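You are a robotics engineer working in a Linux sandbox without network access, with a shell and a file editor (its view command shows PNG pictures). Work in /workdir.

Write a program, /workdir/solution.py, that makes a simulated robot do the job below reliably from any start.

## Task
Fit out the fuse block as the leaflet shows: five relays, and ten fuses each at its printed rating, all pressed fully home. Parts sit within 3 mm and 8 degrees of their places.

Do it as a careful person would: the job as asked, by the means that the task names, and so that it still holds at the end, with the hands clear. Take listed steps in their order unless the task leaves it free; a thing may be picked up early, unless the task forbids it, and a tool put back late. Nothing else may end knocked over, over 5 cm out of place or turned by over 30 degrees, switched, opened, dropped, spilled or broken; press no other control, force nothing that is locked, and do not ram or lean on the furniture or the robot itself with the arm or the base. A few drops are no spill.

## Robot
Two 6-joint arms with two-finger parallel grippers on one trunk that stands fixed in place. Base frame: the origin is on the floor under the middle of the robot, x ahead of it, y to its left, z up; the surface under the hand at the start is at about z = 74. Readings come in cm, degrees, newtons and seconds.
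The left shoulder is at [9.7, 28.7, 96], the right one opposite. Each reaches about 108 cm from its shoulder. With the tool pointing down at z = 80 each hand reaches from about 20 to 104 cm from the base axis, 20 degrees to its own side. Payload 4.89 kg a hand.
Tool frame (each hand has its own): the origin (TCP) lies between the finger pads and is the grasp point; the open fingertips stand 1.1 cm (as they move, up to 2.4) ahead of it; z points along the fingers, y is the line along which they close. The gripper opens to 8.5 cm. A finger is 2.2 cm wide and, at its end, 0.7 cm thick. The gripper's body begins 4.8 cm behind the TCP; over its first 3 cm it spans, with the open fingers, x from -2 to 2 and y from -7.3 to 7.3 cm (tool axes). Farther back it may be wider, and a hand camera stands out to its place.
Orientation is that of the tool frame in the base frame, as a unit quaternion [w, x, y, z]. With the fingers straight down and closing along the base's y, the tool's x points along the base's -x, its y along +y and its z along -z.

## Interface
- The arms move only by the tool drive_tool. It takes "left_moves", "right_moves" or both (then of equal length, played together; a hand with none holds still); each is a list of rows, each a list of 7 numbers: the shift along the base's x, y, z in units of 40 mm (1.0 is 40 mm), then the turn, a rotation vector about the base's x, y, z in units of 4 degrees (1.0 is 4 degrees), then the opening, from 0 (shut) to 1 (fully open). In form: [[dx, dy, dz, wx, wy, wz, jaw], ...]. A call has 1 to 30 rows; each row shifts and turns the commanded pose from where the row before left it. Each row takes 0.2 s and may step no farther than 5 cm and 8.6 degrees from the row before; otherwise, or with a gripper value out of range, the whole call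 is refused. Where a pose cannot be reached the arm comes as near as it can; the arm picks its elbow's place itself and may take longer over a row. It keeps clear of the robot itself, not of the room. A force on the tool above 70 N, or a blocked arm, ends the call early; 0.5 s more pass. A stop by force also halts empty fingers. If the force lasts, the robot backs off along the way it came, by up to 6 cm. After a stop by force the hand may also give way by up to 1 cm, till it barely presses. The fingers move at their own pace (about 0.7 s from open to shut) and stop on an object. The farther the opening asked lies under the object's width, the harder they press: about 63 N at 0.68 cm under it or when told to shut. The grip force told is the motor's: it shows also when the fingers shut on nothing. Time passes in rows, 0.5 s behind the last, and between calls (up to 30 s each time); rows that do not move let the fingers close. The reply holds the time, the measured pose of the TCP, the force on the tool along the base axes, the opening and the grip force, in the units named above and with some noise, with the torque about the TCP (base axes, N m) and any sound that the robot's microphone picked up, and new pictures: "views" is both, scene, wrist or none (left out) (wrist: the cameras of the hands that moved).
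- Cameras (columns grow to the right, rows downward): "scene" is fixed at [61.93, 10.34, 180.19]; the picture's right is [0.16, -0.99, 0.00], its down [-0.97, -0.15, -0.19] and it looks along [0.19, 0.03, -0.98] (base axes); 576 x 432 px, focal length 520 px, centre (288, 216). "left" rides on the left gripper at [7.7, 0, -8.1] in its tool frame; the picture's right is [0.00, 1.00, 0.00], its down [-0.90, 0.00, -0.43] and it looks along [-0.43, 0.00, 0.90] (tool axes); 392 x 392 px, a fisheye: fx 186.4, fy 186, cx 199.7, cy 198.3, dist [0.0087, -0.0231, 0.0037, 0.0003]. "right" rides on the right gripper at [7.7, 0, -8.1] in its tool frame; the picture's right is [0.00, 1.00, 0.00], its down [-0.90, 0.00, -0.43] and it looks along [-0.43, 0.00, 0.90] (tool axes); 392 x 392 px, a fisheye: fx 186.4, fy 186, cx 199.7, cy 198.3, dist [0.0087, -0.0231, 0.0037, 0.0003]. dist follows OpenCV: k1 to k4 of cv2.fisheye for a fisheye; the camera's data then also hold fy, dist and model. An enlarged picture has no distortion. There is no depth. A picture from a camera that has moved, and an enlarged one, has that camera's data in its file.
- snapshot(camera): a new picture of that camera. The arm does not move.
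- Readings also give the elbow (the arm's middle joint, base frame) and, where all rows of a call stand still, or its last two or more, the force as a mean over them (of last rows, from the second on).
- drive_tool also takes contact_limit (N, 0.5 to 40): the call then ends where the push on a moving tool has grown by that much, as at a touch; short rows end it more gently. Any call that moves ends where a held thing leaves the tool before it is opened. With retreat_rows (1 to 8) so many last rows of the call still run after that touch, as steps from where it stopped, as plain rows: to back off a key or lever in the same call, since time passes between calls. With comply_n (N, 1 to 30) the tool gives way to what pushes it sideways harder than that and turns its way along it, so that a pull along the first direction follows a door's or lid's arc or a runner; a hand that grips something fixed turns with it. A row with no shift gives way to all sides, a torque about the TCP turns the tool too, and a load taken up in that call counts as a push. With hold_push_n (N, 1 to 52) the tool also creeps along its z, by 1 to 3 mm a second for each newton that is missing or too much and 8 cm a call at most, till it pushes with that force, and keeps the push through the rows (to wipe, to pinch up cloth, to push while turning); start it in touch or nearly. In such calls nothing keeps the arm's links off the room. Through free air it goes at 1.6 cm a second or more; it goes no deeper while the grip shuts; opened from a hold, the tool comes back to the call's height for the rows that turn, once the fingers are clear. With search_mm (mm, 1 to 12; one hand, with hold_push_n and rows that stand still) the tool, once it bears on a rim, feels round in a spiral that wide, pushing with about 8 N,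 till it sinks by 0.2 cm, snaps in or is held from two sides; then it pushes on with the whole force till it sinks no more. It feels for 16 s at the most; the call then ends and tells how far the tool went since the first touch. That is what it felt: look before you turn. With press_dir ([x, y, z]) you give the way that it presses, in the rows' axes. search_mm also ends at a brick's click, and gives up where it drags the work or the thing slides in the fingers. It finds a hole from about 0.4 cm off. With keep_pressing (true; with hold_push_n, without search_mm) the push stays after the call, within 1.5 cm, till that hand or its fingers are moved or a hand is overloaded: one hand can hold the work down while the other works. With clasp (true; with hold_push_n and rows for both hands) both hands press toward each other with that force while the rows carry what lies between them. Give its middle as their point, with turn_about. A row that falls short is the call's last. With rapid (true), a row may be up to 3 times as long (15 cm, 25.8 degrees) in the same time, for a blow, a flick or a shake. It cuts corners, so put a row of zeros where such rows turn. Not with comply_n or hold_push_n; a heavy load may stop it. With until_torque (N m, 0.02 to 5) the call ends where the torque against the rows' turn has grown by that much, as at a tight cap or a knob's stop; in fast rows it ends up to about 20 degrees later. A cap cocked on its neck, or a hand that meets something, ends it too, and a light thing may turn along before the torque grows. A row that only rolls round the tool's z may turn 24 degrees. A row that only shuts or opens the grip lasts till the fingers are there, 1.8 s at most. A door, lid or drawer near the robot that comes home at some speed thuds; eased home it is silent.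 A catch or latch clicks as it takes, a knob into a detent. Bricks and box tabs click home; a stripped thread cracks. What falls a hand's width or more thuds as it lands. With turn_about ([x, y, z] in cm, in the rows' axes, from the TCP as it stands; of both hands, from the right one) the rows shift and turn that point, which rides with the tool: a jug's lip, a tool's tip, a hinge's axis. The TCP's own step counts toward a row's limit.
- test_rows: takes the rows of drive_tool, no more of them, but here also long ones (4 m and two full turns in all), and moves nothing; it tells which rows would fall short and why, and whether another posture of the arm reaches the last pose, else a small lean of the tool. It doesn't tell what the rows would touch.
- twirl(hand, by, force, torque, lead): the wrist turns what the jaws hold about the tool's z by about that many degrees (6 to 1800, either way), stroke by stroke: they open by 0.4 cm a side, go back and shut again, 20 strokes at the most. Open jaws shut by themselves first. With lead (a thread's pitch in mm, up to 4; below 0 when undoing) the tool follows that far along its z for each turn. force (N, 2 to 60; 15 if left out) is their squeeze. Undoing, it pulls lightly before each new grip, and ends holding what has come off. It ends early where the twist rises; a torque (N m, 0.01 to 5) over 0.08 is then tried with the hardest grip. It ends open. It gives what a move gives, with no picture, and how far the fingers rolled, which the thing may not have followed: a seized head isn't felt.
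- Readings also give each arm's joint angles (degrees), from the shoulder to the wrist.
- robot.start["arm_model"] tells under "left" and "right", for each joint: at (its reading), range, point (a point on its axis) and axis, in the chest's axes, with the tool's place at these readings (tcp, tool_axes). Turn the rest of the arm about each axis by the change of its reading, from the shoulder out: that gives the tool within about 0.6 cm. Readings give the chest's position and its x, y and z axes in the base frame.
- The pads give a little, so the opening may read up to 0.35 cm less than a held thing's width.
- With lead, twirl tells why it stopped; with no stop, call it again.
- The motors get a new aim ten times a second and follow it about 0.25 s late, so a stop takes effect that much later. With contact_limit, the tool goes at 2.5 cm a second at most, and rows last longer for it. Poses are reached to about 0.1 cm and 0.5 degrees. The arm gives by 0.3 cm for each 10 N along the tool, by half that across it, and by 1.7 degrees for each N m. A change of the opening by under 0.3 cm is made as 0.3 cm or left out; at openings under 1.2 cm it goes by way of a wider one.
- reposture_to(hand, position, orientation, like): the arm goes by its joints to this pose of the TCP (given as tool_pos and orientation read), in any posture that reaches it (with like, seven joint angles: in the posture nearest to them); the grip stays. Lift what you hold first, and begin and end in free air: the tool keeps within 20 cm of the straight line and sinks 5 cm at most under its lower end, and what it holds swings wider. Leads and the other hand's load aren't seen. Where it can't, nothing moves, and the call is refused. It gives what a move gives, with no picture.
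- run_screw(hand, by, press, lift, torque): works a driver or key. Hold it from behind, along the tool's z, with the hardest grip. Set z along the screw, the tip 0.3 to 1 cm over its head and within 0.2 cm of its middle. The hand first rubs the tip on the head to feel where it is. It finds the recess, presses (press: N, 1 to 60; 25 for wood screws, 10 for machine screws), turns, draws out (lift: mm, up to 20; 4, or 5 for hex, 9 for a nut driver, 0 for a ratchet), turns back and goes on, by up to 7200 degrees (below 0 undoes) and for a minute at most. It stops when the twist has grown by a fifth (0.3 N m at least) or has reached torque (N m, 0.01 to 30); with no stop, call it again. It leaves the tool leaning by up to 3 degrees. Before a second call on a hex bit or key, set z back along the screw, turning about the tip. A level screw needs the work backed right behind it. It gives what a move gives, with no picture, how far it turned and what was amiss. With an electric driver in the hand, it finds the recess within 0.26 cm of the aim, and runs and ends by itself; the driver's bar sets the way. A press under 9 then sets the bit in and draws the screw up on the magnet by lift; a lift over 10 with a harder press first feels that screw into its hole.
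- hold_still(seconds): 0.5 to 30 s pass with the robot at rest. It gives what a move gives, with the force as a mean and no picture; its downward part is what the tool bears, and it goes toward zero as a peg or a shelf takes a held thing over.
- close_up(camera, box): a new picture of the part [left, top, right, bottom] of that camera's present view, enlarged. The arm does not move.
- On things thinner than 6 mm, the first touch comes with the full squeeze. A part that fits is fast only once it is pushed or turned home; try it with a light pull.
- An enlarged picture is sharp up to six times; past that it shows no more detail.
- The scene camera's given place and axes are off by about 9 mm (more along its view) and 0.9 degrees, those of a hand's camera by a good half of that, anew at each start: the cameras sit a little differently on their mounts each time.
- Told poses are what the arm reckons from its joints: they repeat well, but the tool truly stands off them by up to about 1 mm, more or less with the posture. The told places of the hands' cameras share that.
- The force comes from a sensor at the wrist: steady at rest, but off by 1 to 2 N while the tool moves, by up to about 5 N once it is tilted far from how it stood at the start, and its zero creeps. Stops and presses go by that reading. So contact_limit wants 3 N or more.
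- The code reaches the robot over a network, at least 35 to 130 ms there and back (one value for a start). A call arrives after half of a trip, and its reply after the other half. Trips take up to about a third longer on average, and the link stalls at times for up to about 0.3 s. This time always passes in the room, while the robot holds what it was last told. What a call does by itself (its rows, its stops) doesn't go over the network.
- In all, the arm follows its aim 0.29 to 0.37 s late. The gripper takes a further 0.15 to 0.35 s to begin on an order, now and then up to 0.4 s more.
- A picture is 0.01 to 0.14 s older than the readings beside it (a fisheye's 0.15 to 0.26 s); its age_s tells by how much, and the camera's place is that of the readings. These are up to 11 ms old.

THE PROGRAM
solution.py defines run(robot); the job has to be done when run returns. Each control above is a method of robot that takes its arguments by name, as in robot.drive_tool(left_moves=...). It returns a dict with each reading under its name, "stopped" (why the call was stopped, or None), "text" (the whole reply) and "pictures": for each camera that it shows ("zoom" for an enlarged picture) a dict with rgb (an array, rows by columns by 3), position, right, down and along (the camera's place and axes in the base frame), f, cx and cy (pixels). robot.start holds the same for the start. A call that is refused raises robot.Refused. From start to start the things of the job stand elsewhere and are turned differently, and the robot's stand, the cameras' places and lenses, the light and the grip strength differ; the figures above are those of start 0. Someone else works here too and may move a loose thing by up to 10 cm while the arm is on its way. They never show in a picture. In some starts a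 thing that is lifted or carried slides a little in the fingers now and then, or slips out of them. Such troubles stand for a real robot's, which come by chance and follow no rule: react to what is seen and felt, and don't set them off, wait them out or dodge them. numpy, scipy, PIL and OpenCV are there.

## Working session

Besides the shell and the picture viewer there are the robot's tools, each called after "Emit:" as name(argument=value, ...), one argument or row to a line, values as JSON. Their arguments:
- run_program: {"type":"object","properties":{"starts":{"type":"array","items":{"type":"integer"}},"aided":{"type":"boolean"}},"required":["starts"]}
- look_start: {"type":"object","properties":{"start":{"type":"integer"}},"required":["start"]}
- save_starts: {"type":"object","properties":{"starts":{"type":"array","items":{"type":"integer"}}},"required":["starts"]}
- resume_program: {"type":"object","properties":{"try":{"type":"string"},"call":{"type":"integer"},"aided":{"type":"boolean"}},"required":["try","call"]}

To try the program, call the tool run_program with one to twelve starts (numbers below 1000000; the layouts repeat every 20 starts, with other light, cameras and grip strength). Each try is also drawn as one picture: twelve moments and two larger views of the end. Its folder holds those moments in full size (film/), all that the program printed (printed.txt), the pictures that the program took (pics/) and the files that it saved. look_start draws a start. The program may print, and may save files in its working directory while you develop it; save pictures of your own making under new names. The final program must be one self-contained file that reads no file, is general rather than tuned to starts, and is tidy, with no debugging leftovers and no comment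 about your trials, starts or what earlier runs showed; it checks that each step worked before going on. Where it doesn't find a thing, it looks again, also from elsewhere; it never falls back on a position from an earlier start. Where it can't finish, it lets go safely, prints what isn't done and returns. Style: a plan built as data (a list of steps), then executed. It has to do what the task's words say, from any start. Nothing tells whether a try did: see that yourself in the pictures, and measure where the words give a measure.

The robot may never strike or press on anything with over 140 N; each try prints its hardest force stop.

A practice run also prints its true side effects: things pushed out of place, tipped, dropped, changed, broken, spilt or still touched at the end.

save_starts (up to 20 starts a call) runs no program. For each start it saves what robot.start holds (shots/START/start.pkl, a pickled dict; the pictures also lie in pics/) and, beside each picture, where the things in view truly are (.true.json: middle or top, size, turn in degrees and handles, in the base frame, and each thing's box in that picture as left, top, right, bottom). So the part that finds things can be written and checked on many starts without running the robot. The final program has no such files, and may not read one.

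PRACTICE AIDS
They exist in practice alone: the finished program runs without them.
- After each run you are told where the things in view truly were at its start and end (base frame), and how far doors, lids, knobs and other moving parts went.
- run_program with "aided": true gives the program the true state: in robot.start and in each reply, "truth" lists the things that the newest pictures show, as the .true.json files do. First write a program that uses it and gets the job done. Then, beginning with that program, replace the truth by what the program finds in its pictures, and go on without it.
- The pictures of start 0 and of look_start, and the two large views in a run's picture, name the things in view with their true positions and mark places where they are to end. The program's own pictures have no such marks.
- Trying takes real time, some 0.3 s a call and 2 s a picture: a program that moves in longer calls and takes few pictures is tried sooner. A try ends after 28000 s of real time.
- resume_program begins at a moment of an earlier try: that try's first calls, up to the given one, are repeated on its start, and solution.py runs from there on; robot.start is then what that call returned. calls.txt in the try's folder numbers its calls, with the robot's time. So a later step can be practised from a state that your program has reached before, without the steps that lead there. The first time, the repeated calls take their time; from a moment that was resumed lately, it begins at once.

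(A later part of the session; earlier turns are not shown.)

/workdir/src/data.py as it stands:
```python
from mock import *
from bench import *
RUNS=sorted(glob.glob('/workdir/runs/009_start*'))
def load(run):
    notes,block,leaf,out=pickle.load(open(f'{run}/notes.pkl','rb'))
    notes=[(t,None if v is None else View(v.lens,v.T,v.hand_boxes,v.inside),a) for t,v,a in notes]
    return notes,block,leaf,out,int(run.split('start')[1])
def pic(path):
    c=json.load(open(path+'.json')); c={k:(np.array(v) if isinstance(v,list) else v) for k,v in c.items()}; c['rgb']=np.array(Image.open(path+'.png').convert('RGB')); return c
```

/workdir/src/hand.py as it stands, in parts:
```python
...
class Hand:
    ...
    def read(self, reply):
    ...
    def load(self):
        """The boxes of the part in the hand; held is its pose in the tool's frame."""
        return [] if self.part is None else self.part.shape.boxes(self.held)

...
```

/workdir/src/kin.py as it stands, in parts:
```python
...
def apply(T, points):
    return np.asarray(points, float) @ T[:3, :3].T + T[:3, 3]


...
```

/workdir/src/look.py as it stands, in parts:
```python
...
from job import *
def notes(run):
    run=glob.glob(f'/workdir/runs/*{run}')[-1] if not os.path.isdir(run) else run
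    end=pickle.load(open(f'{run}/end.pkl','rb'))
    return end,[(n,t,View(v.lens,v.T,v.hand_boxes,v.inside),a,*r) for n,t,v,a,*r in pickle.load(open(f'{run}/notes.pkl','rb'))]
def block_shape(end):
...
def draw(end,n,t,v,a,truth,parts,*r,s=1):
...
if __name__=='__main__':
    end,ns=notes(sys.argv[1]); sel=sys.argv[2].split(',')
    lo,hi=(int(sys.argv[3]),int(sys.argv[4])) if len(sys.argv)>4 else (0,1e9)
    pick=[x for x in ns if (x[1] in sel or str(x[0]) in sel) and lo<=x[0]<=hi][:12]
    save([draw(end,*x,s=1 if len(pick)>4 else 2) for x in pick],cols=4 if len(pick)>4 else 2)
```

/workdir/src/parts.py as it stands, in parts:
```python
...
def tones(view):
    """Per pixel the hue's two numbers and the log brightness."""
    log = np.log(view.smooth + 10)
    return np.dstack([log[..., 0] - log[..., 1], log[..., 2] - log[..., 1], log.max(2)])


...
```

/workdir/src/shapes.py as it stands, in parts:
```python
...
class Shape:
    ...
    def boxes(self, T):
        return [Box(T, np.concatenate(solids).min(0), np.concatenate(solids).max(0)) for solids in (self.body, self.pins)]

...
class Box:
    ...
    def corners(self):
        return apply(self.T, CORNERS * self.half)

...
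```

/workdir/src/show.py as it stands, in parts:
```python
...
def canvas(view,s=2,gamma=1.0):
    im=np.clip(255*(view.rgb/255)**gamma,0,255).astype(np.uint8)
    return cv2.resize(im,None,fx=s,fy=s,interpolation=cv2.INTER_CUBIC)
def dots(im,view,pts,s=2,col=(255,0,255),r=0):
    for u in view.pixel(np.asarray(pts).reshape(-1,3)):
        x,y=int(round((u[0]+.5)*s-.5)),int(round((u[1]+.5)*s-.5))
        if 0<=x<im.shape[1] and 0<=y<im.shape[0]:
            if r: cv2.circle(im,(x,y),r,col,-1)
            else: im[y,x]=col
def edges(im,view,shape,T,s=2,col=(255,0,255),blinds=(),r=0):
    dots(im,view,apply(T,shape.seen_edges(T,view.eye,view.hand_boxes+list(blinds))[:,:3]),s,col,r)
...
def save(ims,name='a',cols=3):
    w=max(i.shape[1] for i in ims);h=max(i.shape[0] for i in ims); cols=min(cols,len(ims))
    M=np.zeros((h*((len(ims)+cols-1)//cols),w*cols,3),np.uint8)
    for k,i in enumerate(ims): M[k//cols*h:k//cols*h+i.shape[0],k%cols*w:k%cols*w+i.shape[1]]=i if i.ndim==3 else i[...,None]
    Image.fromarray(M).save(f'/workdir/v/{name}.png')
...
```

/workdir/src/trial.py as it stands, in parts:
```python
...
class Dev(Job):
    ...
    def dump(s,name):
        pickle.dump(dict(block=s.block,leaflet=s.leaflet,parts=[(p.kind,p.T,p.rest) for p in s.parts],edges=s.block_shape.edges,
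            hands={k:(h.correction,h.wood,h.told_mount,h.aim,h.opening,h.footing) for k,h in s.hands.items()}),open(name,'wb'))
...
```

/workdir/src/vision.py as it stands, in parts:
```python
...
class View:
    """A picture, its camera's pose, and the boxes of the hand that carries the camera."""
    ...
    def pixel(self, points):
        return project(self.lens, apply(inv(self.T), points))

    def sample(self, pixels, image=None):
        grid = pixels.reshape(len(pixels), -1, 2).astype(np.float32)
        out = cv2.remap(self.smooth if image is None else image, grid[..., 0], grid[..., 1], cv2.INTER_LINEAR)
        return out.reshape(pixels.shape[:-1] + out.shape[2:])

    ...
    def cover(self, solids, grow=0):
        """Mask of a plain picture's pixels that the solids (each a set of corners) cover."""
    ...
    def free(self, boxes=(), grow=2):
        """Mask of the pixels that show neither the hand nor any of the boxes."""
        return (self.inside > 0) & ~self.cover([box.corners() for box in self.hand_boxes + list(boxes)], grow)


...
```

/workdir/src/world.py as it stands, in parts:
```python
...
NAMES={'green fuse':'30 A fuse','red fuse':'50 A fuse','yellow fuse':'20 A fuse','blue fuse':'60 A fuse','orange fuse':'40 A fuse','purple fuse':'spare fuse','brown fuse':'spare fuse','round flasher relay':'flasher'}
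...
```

View /workdir/v/a.png

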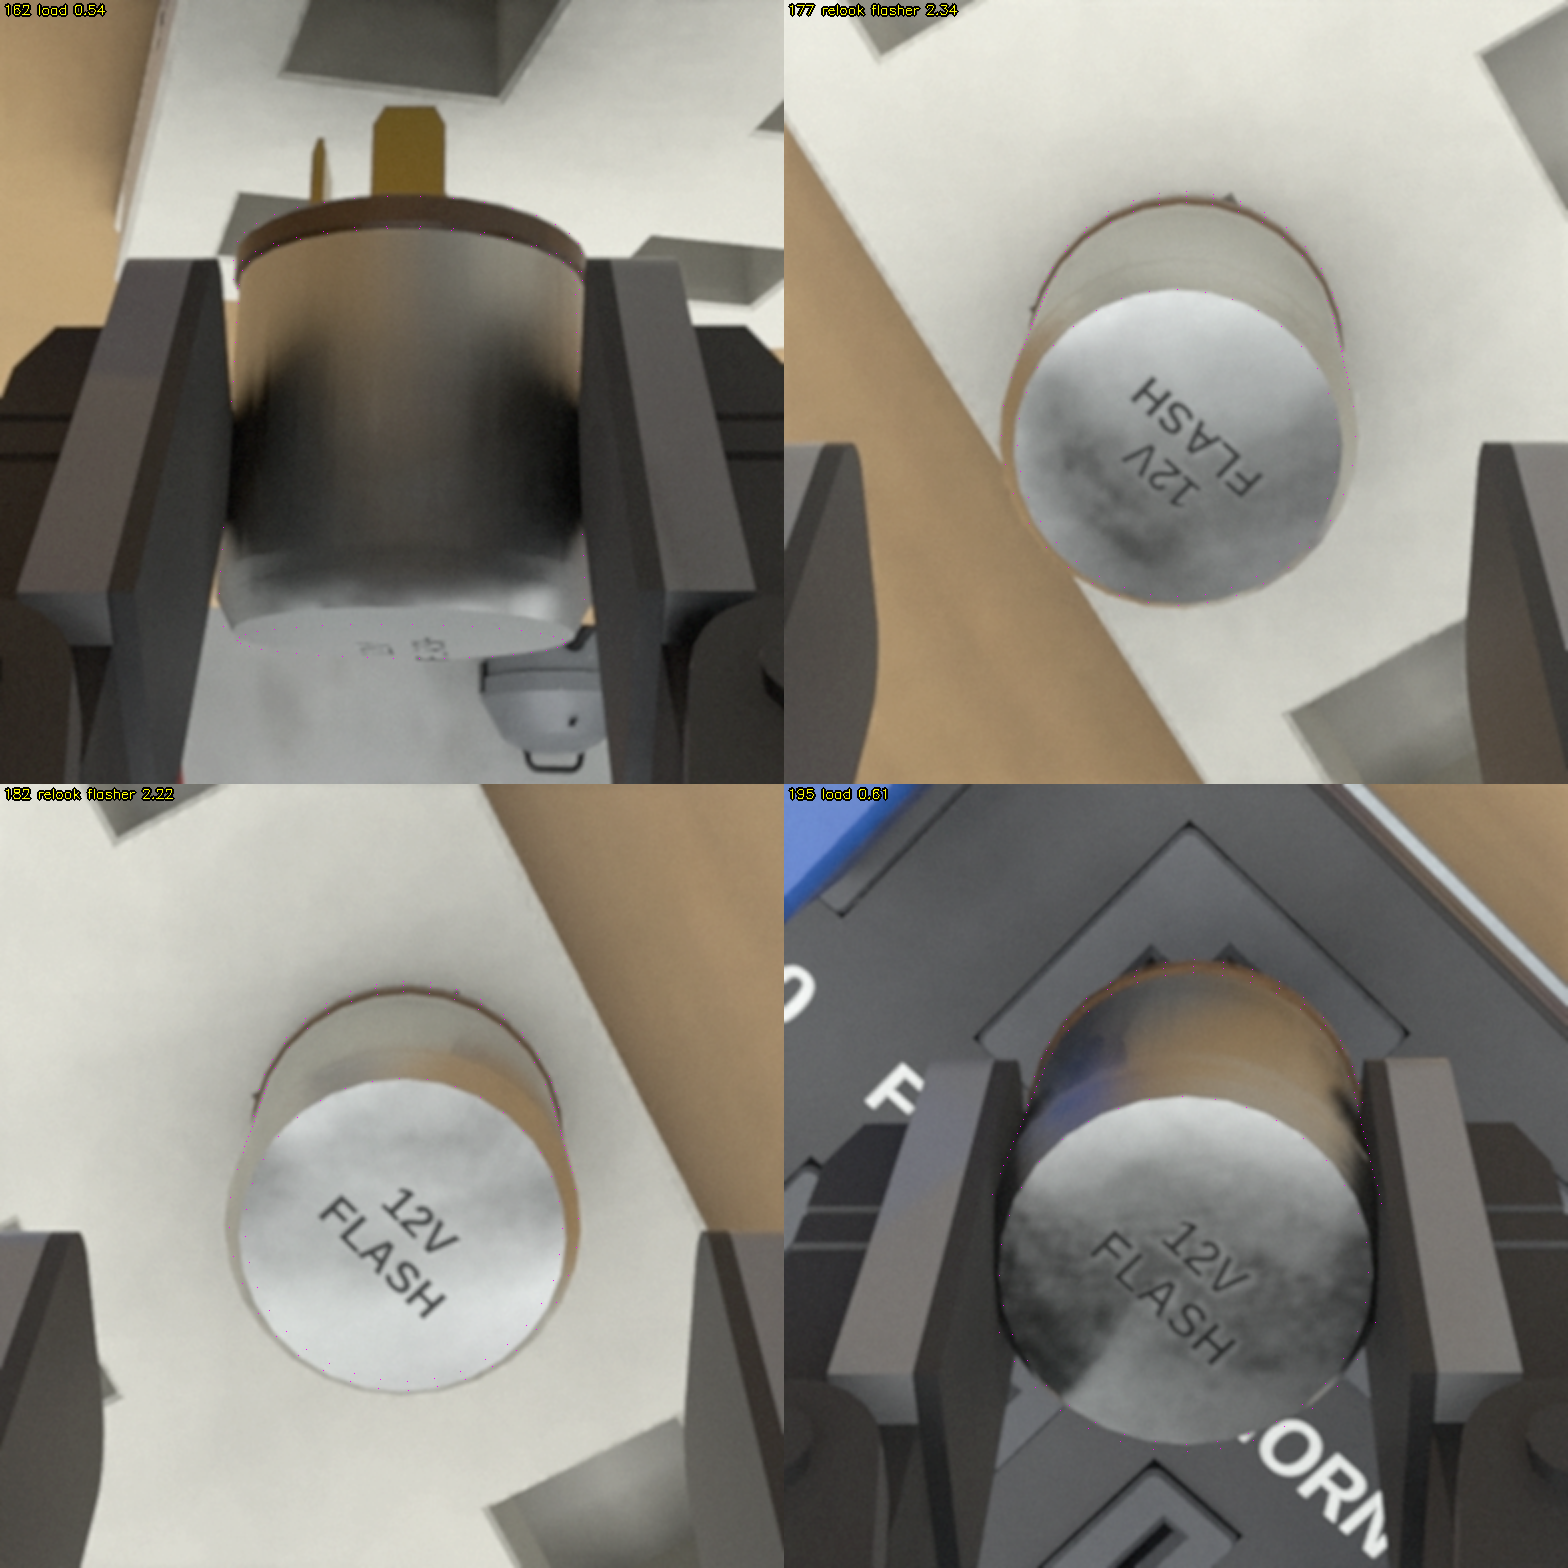

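```bash
cd /workdir/src; ls -la ../runs/011_start10*/notes.pkl; python - <<'EOF'
import re
s=open('look.py').read()
s=s.replace("""def notes(run):""","""def notes(run,tags=None,lo=0,hi=1e9,most=999):""")
s=s.replace("""return end,[(n,t,View(v.lens,v.T,v.hand_boxes,v.inside),a,*r) for n,t,v,a,*r in pickle.load(open(f'{run}/notes.pkl','rb'))]""",
"""raw=[x for x in pickle.load(open(f'{run}/notes.pkl','rb')) if (tags is None or x[1] in tags or str(x[0]) in tags) and lo<=x[0]<=hi][:most]
    return end,((n,t,View(v.lens,v.T,v.hand_boxes,v.inside),a,*r) for n,t,v,a,*r in raw)""")
s=s.replace("""    end,ns=notes(sys.argv[1]); sel=sys.argv[2].split(',')
    lo,hi=(int(sys.argv[3]),int(sys.argv[4])) if len(sys.argv)>4 else (0,1e9)
    pick=[x for x in ns if (x[1] in sel or str(x[0]) in sel) and lo<=x[0]<=hi][:12]
""","""    lo,hi=(int(sys.argv[3]),int(sys.argv[4])) if len(sys.argv)>4 else (0,1e9)
    end,ns=notes(sys.argv[1],sys.argv[2].split(','),lo,hi,12); pick=list(ns)
""")
open('look.py','w').write(s)
EOF
cat > ../t.py <<'EOF'
import sys; sys.path.insert(0,'/workdir/src')
from look import *
ims=[]
for k in (100,102,103,104):
    end,ns=notes(f'011_start{k}',['identify'],most=1)
    x=next(ns)
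    im=canvas(x[2],1); ims.append(cv2.resize(im,(600,600)))
    v=x[2]; wood=end['hands']['left'][1]; print(k,'wood',wood, v.rgb.shape)
    for t in x[4] or []:
        if 'fuse' in t['name'] and t.get('tilt',99)<20 and 'centre' in t:
            p=np.array(t['centre']); px=v.pixel(np.r_[p[:2],77.9][None]); 
            tn=v.sample(px,tones(v).astype(np.float32))[0]-wood
            print('  ',t['name'],np.round(p,1),tn.round(2))
save(ims,cols=2)
EOF
python ../t.py
```

```text
-rw-r--r-- 1 agent agent  70721128 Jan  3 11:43 ../runs/011_start100/notes.pkl
-rw-r--r-- 1 agent agent 342424240 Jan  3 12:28 ../runs/011_start101/notes.pkl
-rw-r--r-- 1 agent agent  76922306 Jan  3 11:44 ../runs/011_start102/notes.pkl
-rw-r--r-- 1 agent agent 245698548 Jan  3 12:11 ../runs/011_start103/notes.pkl
-rw-r--r-- 1 agent agent 192305834 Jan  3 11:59 ../runs/011_start104/notes.pkl
-rw-r--r-- 1 agent agent 104233970 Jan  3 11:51 ../runs/011_start105/notes.pkl
100 wood [ 0.142 -0.308  5.123] (392, 392, 3)
   red fuse [84.  35.5 76.2] [0.02 0.32 0.28]
   orange fuse [89.  40.7 76.2] [-0.03  0.22  0.35]
   yellow fuse [84.  38.1 76.2] [-0.08 -0.41 -0.03]
   blue fuse [89.  32.9 76.2] [-0.24  0.44  0.38]
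   red fuse [89.  38.1 76.2] [-0.01  0.32  0.32]
   brown fuse [84.  27.7 76.2] [-0.15  0.29  0.24]
102 wood [ 0.236 -0.358  5.191] (392, 392, 3)
   green fuse [74.  20.5 76.2] [-0.34  0.21  0.19]
   red fuse [69.  20.5 76.2] [-0.1   0.33  0.33]
   orange fuse [74.  15.3 76.2] [-0.07  0.23  0.34]
   blue fuse [74.  17.9 76.2] [-0.26  0.46  0.24]
   brown fuse [69.  12.7 76.2] [-0.15  0.3   0.25]
103 wood [ 0.223 -0.32   5.002] (392, 392, 3)
   green fuse [84.  15.5 76.2] [-0.45  0.11  0.01]
   orange fuse [84.  20.7 76.2] [0.05 0.15 0.31]
   yellow fuse [79.  18.1 76.2] [-0.09 -0.32  0.13]
   green fuse [79.  12.9 76.2] [-0.4   0.15  0.09]
   red fuse [84.  18.1 76.2] [0.04 0.31 0.22]
   brown fuse [79.   7.7 76.2] [-0.09  0.26 -0.04]
104 wood [ 0.188 -0.351  5.081] (392, 392, 3)
   green fuse [74.  35.5 76.2] [-0.31  0.23  0.23]
   green fuse [69.  32.9 76.2] [-0.31  0.23  0.19]
   blue fuse [74.  32.9 76.2] [-0.24  0.44  0.31]
   brown fuse [69.  27.7 76.2] [-0.12  0.28 -0.  ]
```

View /workdir/v/a.png

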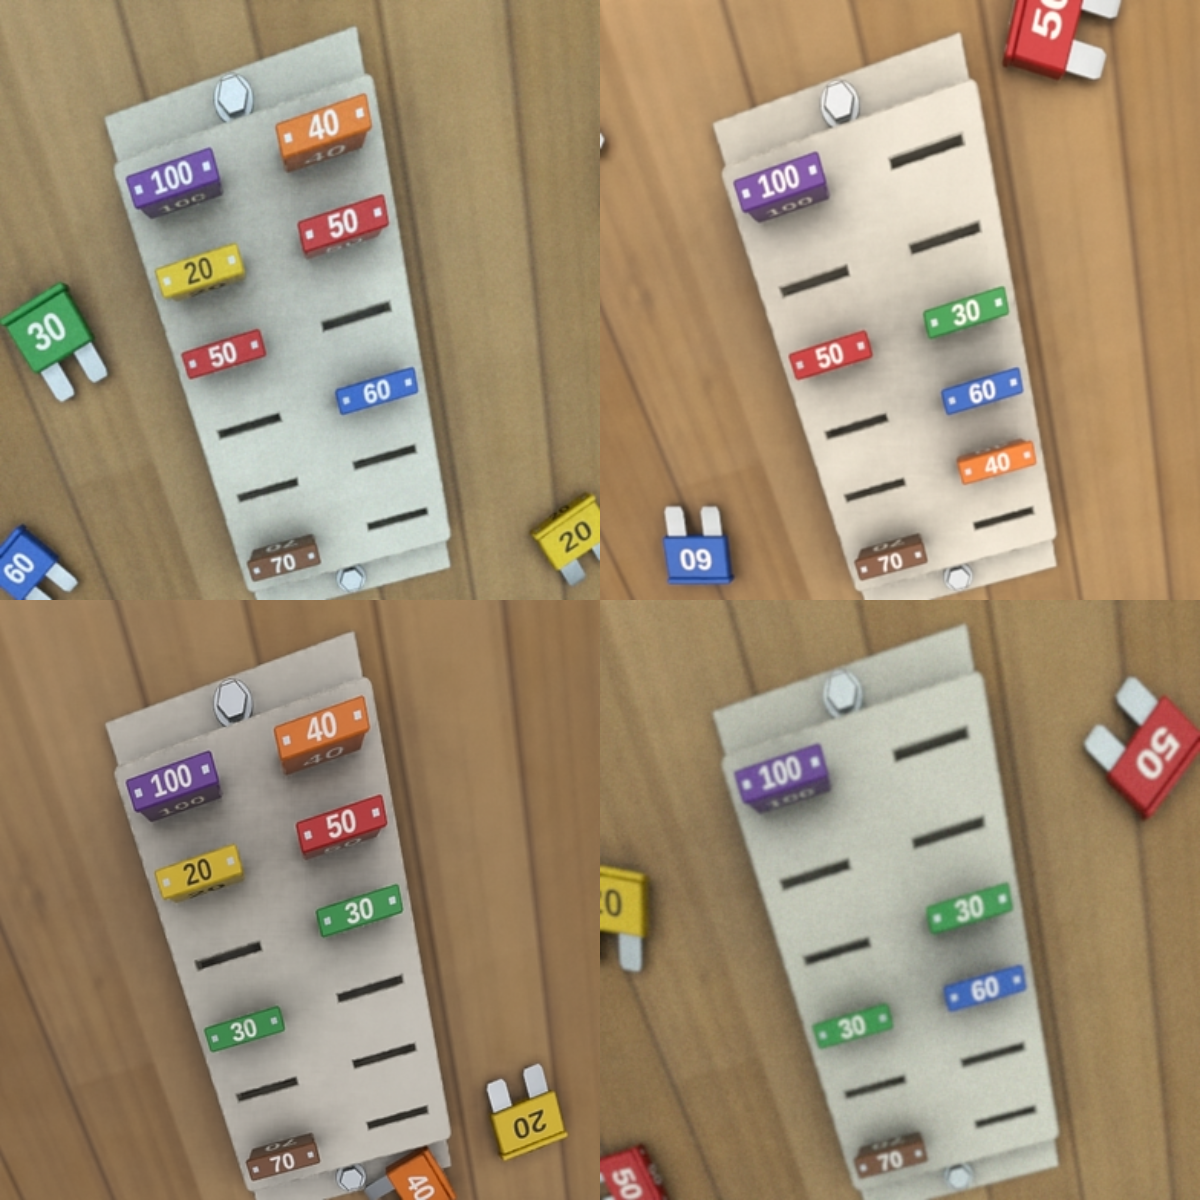

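```bash
cd /workdir/src; python - <<'EOF'
import pickle,json
ns=pickle.load(open('../runs/011_start100/notes.pkl','rb')) if False else None
t=json.load(open('/workdir/shots/0/pics/000_scene.true.json'))
print(t.keys()); 
for x in t['things'][:30]: print(x)
EOF
ls ../runs/011_start100 | head -20; du -sh ../runs; df -h /workdir | tail -1
```

```text
dict_keys(['time_s', 'things'])
{'name': 'green fuse', 'centre': [101.3, 37.6, 74.4], 'size': [0.9, 2.9, 3.4], 'yaw': -3.0, 'tilt': 88, 'foot_top_z': [73.9, 74.9], 'box': [184, 106, 200, 123]}
{'name': 'red fuse', 'centre': [84.0, 35.5, 76.2], 'size': [0.9, 2.9, 3.4], 'yaw': -90.0, 'tilt': 0, 'foot_top_z': [74.5, 78.0], 'box': [180, 182, 188, 198]}
{'name': 'yellow fuse', 'centre': [96.8, 24.1, 74.4], 'size': [0.9, 2.9, 3.4], 'yaw': -67.0, 'tilt': 88, 'foot_top_z': [73.9, 74.9], 'box': [241, 136, 260, 152]}
{'name': 'blue fuse', 'centre': [72.3, 29.4, 74.4], 'size': [0.9, 2.9, 3.4], 'yaw': -61.0, 'tilt': 88, 'foot_top_z': [73.9, 74.9], 'box': [194, 245, 214, 262]}
{'name': 'orange fuse', 'centre': [89.0, 40.7, 76.2], 'size': [0.9, 2.9, 3.4], 'yaw': -90.0, 'tilt': 0, 'foot_top_z': [74.5, 78.0], 'box': [160, 155, 168, 171]}
{'name': 'yellow fuse', 'centre': [84.0, 38.1, 76.2], 'size': [0.9, 2.9, 3.4], 'yaw': -90.0, 'tilt': 0, 'foot_top_z': [74.5, 78.0], 'box': [167, 180, 176, 196]}
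{'name': 'green fuse', 'centre': [77.4, 37.7, 74.4], 'size': [0.9, 2.9, 3.4], 'yaw': -79.0, 'tilt': 88, 'foot_top_z': [73.9, 74.9], 'box': [161, 215, 178, 230]}
{'name': 'orange fuse', 'centre': [86.3, 21.5, 74.7], 'size': [0.9, 2.9, 3.4], 'yaw': 90.0, 'tilt': 96, 'foot_top_z': [74.0, 75.4], 'box': [245, 185, 263, 201]}
{'name': 'blue fuse', 'centre': [89.0, 32.9, 76.2], 'size': [0.9, 2.9, 3.4], 'yaw': -90.0, 'tilt': 0, 'foot_top_z': [74.5, 78.0], 'box': [197, 160, 205, 177]}
{'name': 'red fuse', 'centre': [89.0, 38.1, 76.2], 'size': [0.9, 2.9, 3.4], 'yaw': -90.0, 'tilt': 0, 'foot_top_z': [74.5, 78.0], 'box': [172, 157, 181, 173]}
{'name': 'black relay', 'centre': [96.1, -20.4, 75.4], 'size': [2.8, 2.8, 3.7], 'yaw': 59.0, 'tilt': 90, 'foot_top_z': [74.0, 76.8], 'box': [452, 169, 474, 190]}
{'name': 'blue relay', 'centre': [84.0, -29.2, 76.5], 'size': [2.8, 2.8, 3.7], 'yaw': -90.0, 'tilt': 0, 'foot_top_z': [74.7, 78.4], 'box': [493, 232, 512, 249]}
{'name': 'round flasher relay', 'centre': [96.3, -11.6, 75.5], 'size': [3.0, 3.0, 4.3], 'yaw': -145.0, 'tilt': 91, 'foot_top_z': [73.9, 77.1], 'box': [410, 159, 430, 182]}
{'name': 'grey relay', 'centre': [73.7, -1.4, 75.4], 'size': [2.8, 2.8, 3.7], 'yaw': -145.0, 'tilt': 90, 'foot_top_z': [74.0, 76.8], 'box': [345, 258, 364, 280]}
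{'name': 'black relay', 'centre': [84.0, -24.2, 76.5], 'size': [2.8, 2.8, 3.7], 'yaw': -90.0, 'tilt': 0, 'foot_top_z': [74.7, 78.4], 'box': [468, 228, 487, 245]}
{'name': 'purple fuse', 'centre': [84.0, 40.7, 76.2], 'size': [0.9, 2.9, 3.4], 'yaw': -90.0, 'tilt': 0, 'foot_top_z': [74.5, 78.0], 'box': [154, 178, 163, 194]}
calls.txt
end.pkl
film
film.png
log.txt
notes.pkl
pics
printed.txt
solution.py
state_170.pkl
state_199.pkl
state_226.pkl
state_251.pkl
state_282.pkl
state_305.pkl
state_332.pkl
state_369.pkl
state_399.pkl
state_423.pkl
state_454.pkl
2.2G	../runs
/dev/vda        252G  4.6G   77G   6% /
```

```bash
cd /workdir/src; cat > ../t.py <<'EOF'
import sys; sys.path.insert(0,'/workdir/src')
from look import *
ims=[]
for k,calls in ((100,None),(104,None)):
    end,ns=notes(f'011_start{k}',['spots'],most=6)
    for x in ns: 
        im=draw(end,*x,s=1)
        for t in x[4] or []:
            if 'orange' in t['name'] or 'black' in t['name']: dots(im,x[2],np.array(t['centre']),1,(0,255,255),1)
        ims.append(im)
save(ims,cols=4)
EOF
python ../t.py
```

```text
(no output)
```

View /workdir/v/a.png

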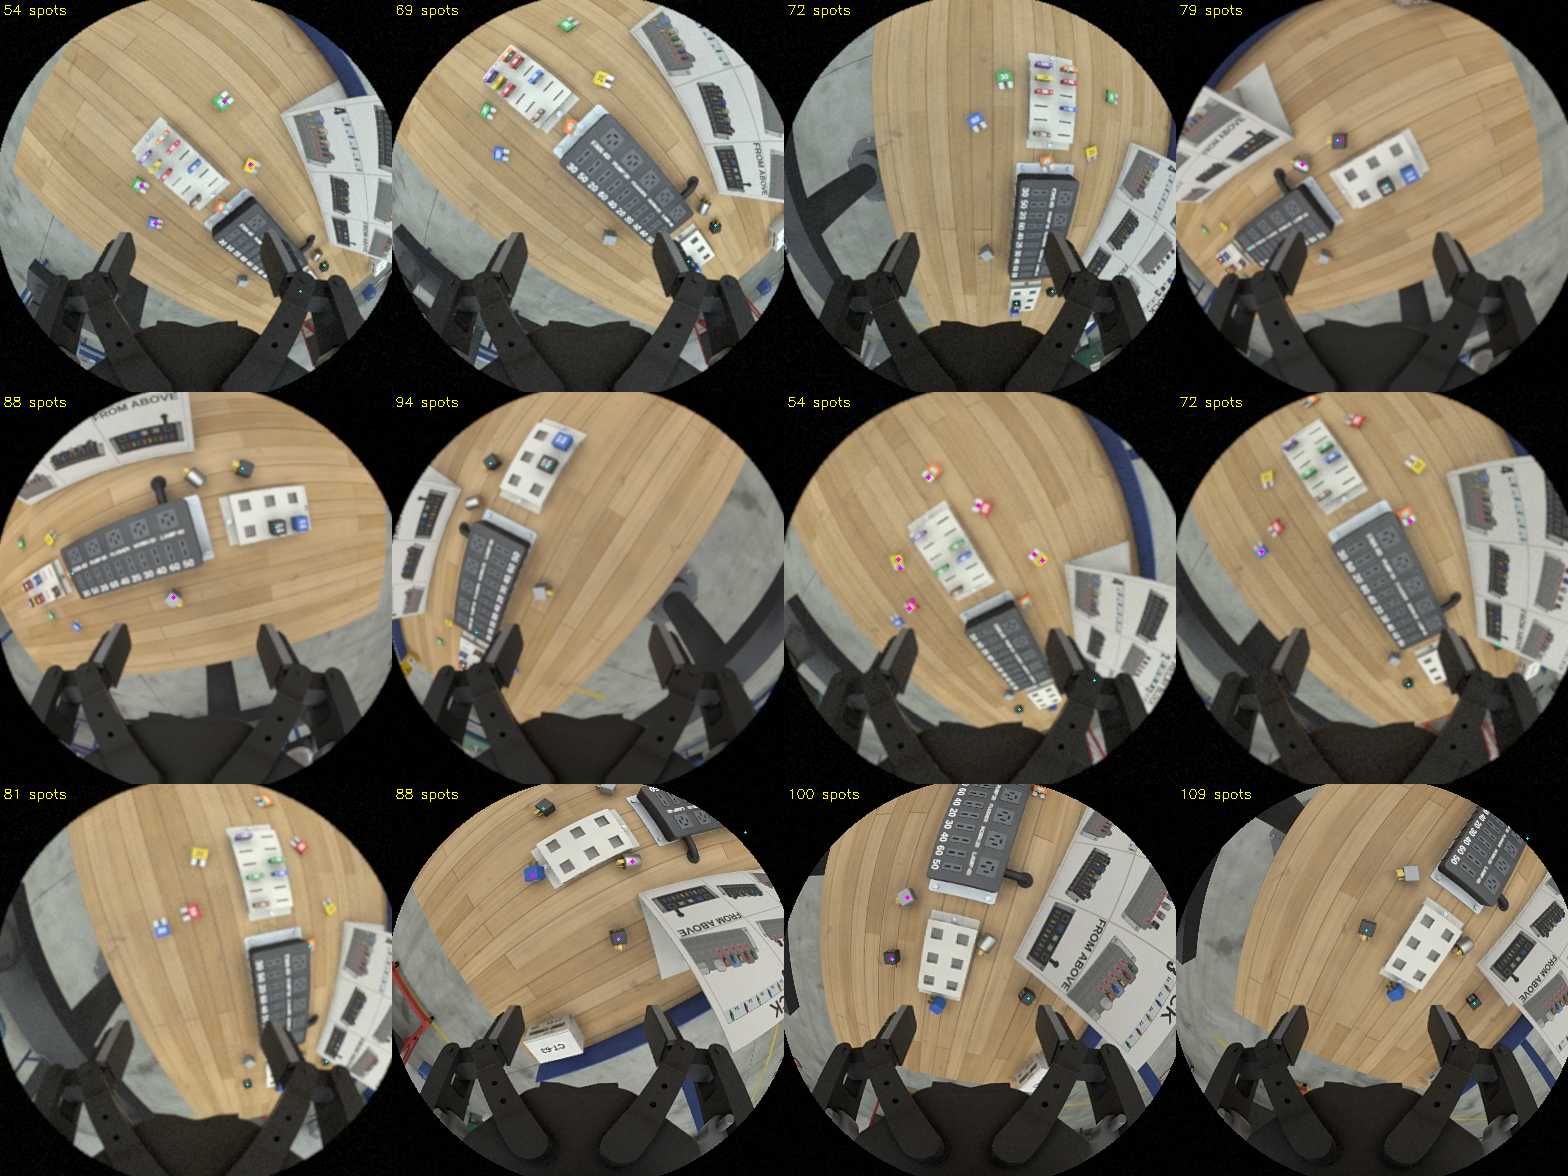

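```bash
cd /workdir/src; cat > ../t.py <<'EOF'
import sys; sys.path.insert(0,'/workdir/src')
from look import *
from world import NAMES
D=collections.defaultdict(list); rng=np.random.default_rng(0)
for k in range(100,106):
    end,ns=notes(f'011_start{k}',['identify','relook'],hi=700)
    seen=set()
    for n,t,v,a,tr,parts,side,tool in ns:
        kind,merit,T=a[:3]
        if merit<2.1 or not tr: continue
        shape=KINDS[kind][0]; m=apply(T,shape.middle)
        d=[np.linalg.norm(np.array(x['centre'])-m) for x in tr]; x=tr[int(np.argmin(d))]
        if min(d)>.8: continue
        wood=end['hands'][side][1]; tn=tones(v)-wood
        mask=cv2.erode((v.cover([apply(T,c) for c in shape.body])&v.free()).astype(np.uint8),np.ones((5,5),np.uint8))>0
        px=tn[mask]
        if len(px)>50: D[x['name']].append(px[rng.integers(len(px),size=120)])
        if abs(m[2]-74.8)<1:
            near=v.cover([b.corners() for b in shape.boxes(T)],grow=45)&~v.cover([b.corners() for b in shape.boxes(T)],grow=6)&v.free(grow=8)
            px=tn[near]; D['around'].append(px[rng.integers(len(px),size=60)])
pickle.dump({k:np.concatenate(v) for k,v in D.items()},open('/workdir/v/tones.pkl','wb'))
EOF
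python ../t.py; cat > ../t2.py <<'EOF'
import pickle,numpy as np,cv2
from PIL import Image
D=pickle.load(open('/workdir/v/tones.pkl','rb'))
col={'around':(160,130,90),'green fuse':(0,170,0),'red fuse':(255,0,0),'yellow fuse':(220,220,0),'blue fuse':(0,0,255),'orange fuse':(255,130,0),'purple fuse':(160,0,200),'brown fuse':(70,20,0),'black relay':(0,0,0),'blue relay':(0,180,255),'grey relay':(150,150,150),'round flasher relay':(255,150,200)}
A=np.full((750,750,3),255,np.uint8);B=A.copy()
for g in np.arange(-1.5,1.6,.5):
    x=int(375+g*240); 
    for M in (A,B): M[x,:]=220; M[:,x]=220
for k,c in col.items():
    p=D[k]; print(k,len(p),np.percentile(p,[10,50,90],axis=0).round(2).T.tolist())
    for q in p[:2500]:
        cv2.circle(A,(int(375+q[0]*240),int(375-q[1]*240)),1,c,-1)
        if k in('around','orange fuse','brown fuse','black relay','yellow fuse'): 
            r=(q[0]+.18)*.64-(q[1]-.29)*.77
            cv2.circle(B,(int(135+r*480),int(135-q[2]*240)),1,c,-1)
Image.fromarray(np.hstack([A,B])).save('/workdir/v/a.png')
EOF
python ../t2.py
```

```text
around 8280 [[-0.03, -0.0, 0.01], [-0.0, 0.03, 0.09], [-0.41, -0.11, 0.07]]
green fuse 4320 [[-0.93, -0.82, -0.32], [-0.22, -0.15, 0.23], [-0.3, 0.02, 0.29]]
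red fuse 3000 [[-0.05, 0.67, 0.8], [0.28, 0.34, 0.36], [-0.26, 0.15, 0.33]]
yellow fuse 3360 [[-0.09, -0.07, -0.04], [-0.86, -0.65, -0.23], [-0.42, 0.2, 0.35]]
blue fuse 3000 [[-0.66, -0.57, -0.24], [0.44, 0.84, 0.91], [-0.24, 0.17, 0.34]]
orange fuse 6000 [[-0.07, 0.32, 0.37], [-0.36, -0.24, 0.25], [0.01, 0.27, 0.38]]
purple fuse 240 [[-0.16, -0.03, 0.1], [0.42, 0.65, 0.91], [-0.55, 0.0, 0.32]]
brown fuse 1080 [[-0.14, 0.01, 0.08], [0.11, 0.16, 0.29], [-0.46, -0.16, 0.19]]
black relay 5400 [[-0.22, -0.2, -0.13], [0.26, 0.34, 0.36], [-1.3, -0.83, -0.62]]
blue relay 2160 [[-0.67, -0.53, -0.39], [0.81, 0.87, 0.95], [-0.55, -0.04, 0.15]]
grey relay 3480 [[-0.23, -0.22, -0.18], [0.32, 0.34, 0.35], [-0.56, -0.19, -0.04]]
round flasher relay 2640 [[-0.22, -0.2, -0.04], [0.15, 0.31, 0.33], [-0.66, -0.29, 0.25]]
```

View /workdir/v/a.png

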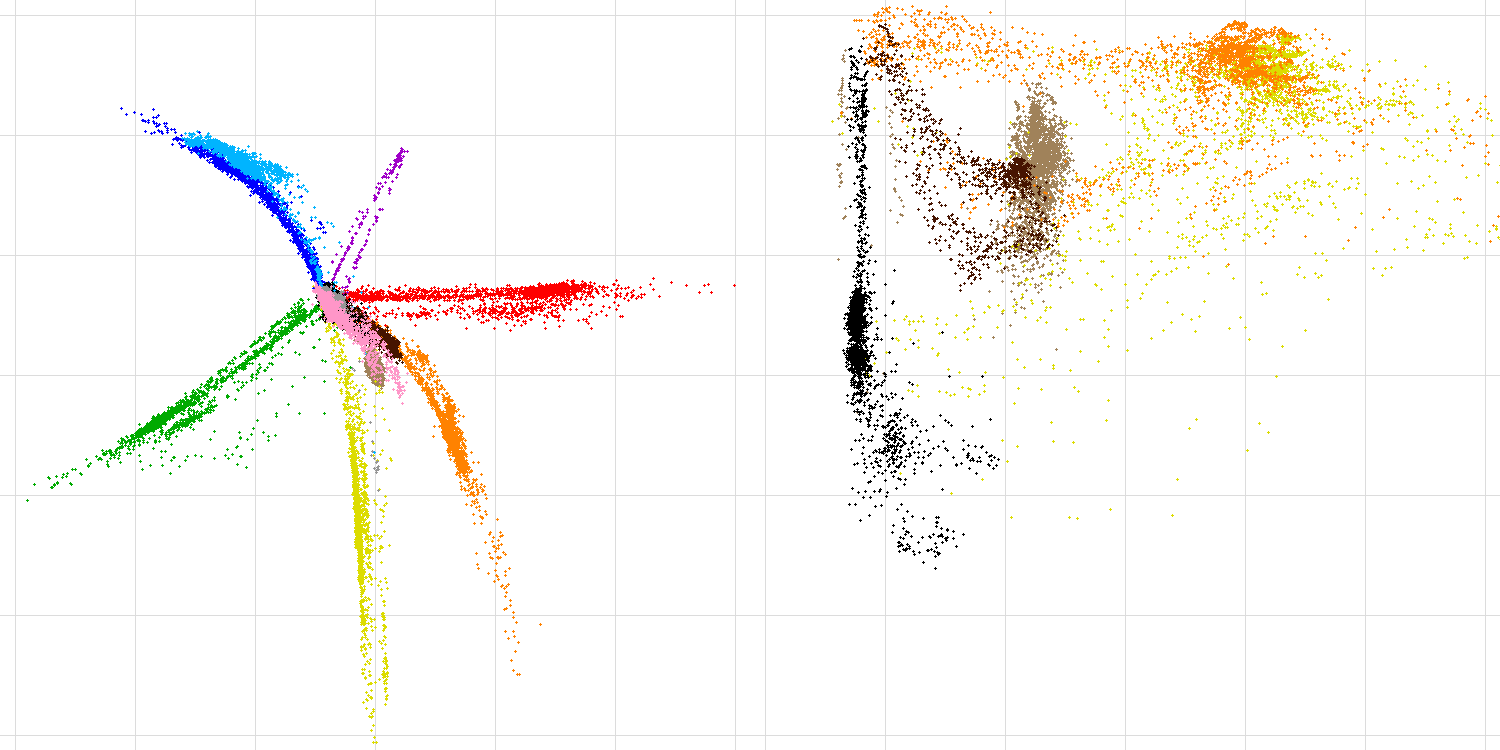

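```bash
cd /workdir/src; grep leaflet ../runs/011_start10*/log.txt; cat > ../t.py <<'EOF'
import sys; sys.path.insert(0,'/workdir/src')
from look import *
ims=[]
end,ns=notes(f'011_start105',['leaflet','spots','69','72','81','87','90','99','121','124'],hi=125)
for x in ns:
    if x[1]=='spots' and x[0]>100: continue
    im=draw(end,*x,s=1)
    if x[1] in('leaflet','spots'): edges(im,x[2],LEAFLET,end['block']@end['leaflet'],1)
    ims.append(im)
save(ims[:12],cols=4)
EOF
python ../t.py
```

```text
../runs/011_start100/log.txt:   4 leaflet 0.66
../runs/011_start101/log.txt:   5 leaflet 0.77
../runs/011_start102/log.txt:   4 leaflet 0.96
../runs/011_start103/log.txt:   4 leaflet 0.77
../runs/011_start104/log.txt:   4 leaflet 0.88
../runs/011_start105/log.txt:   4 leaflet 0.96
```

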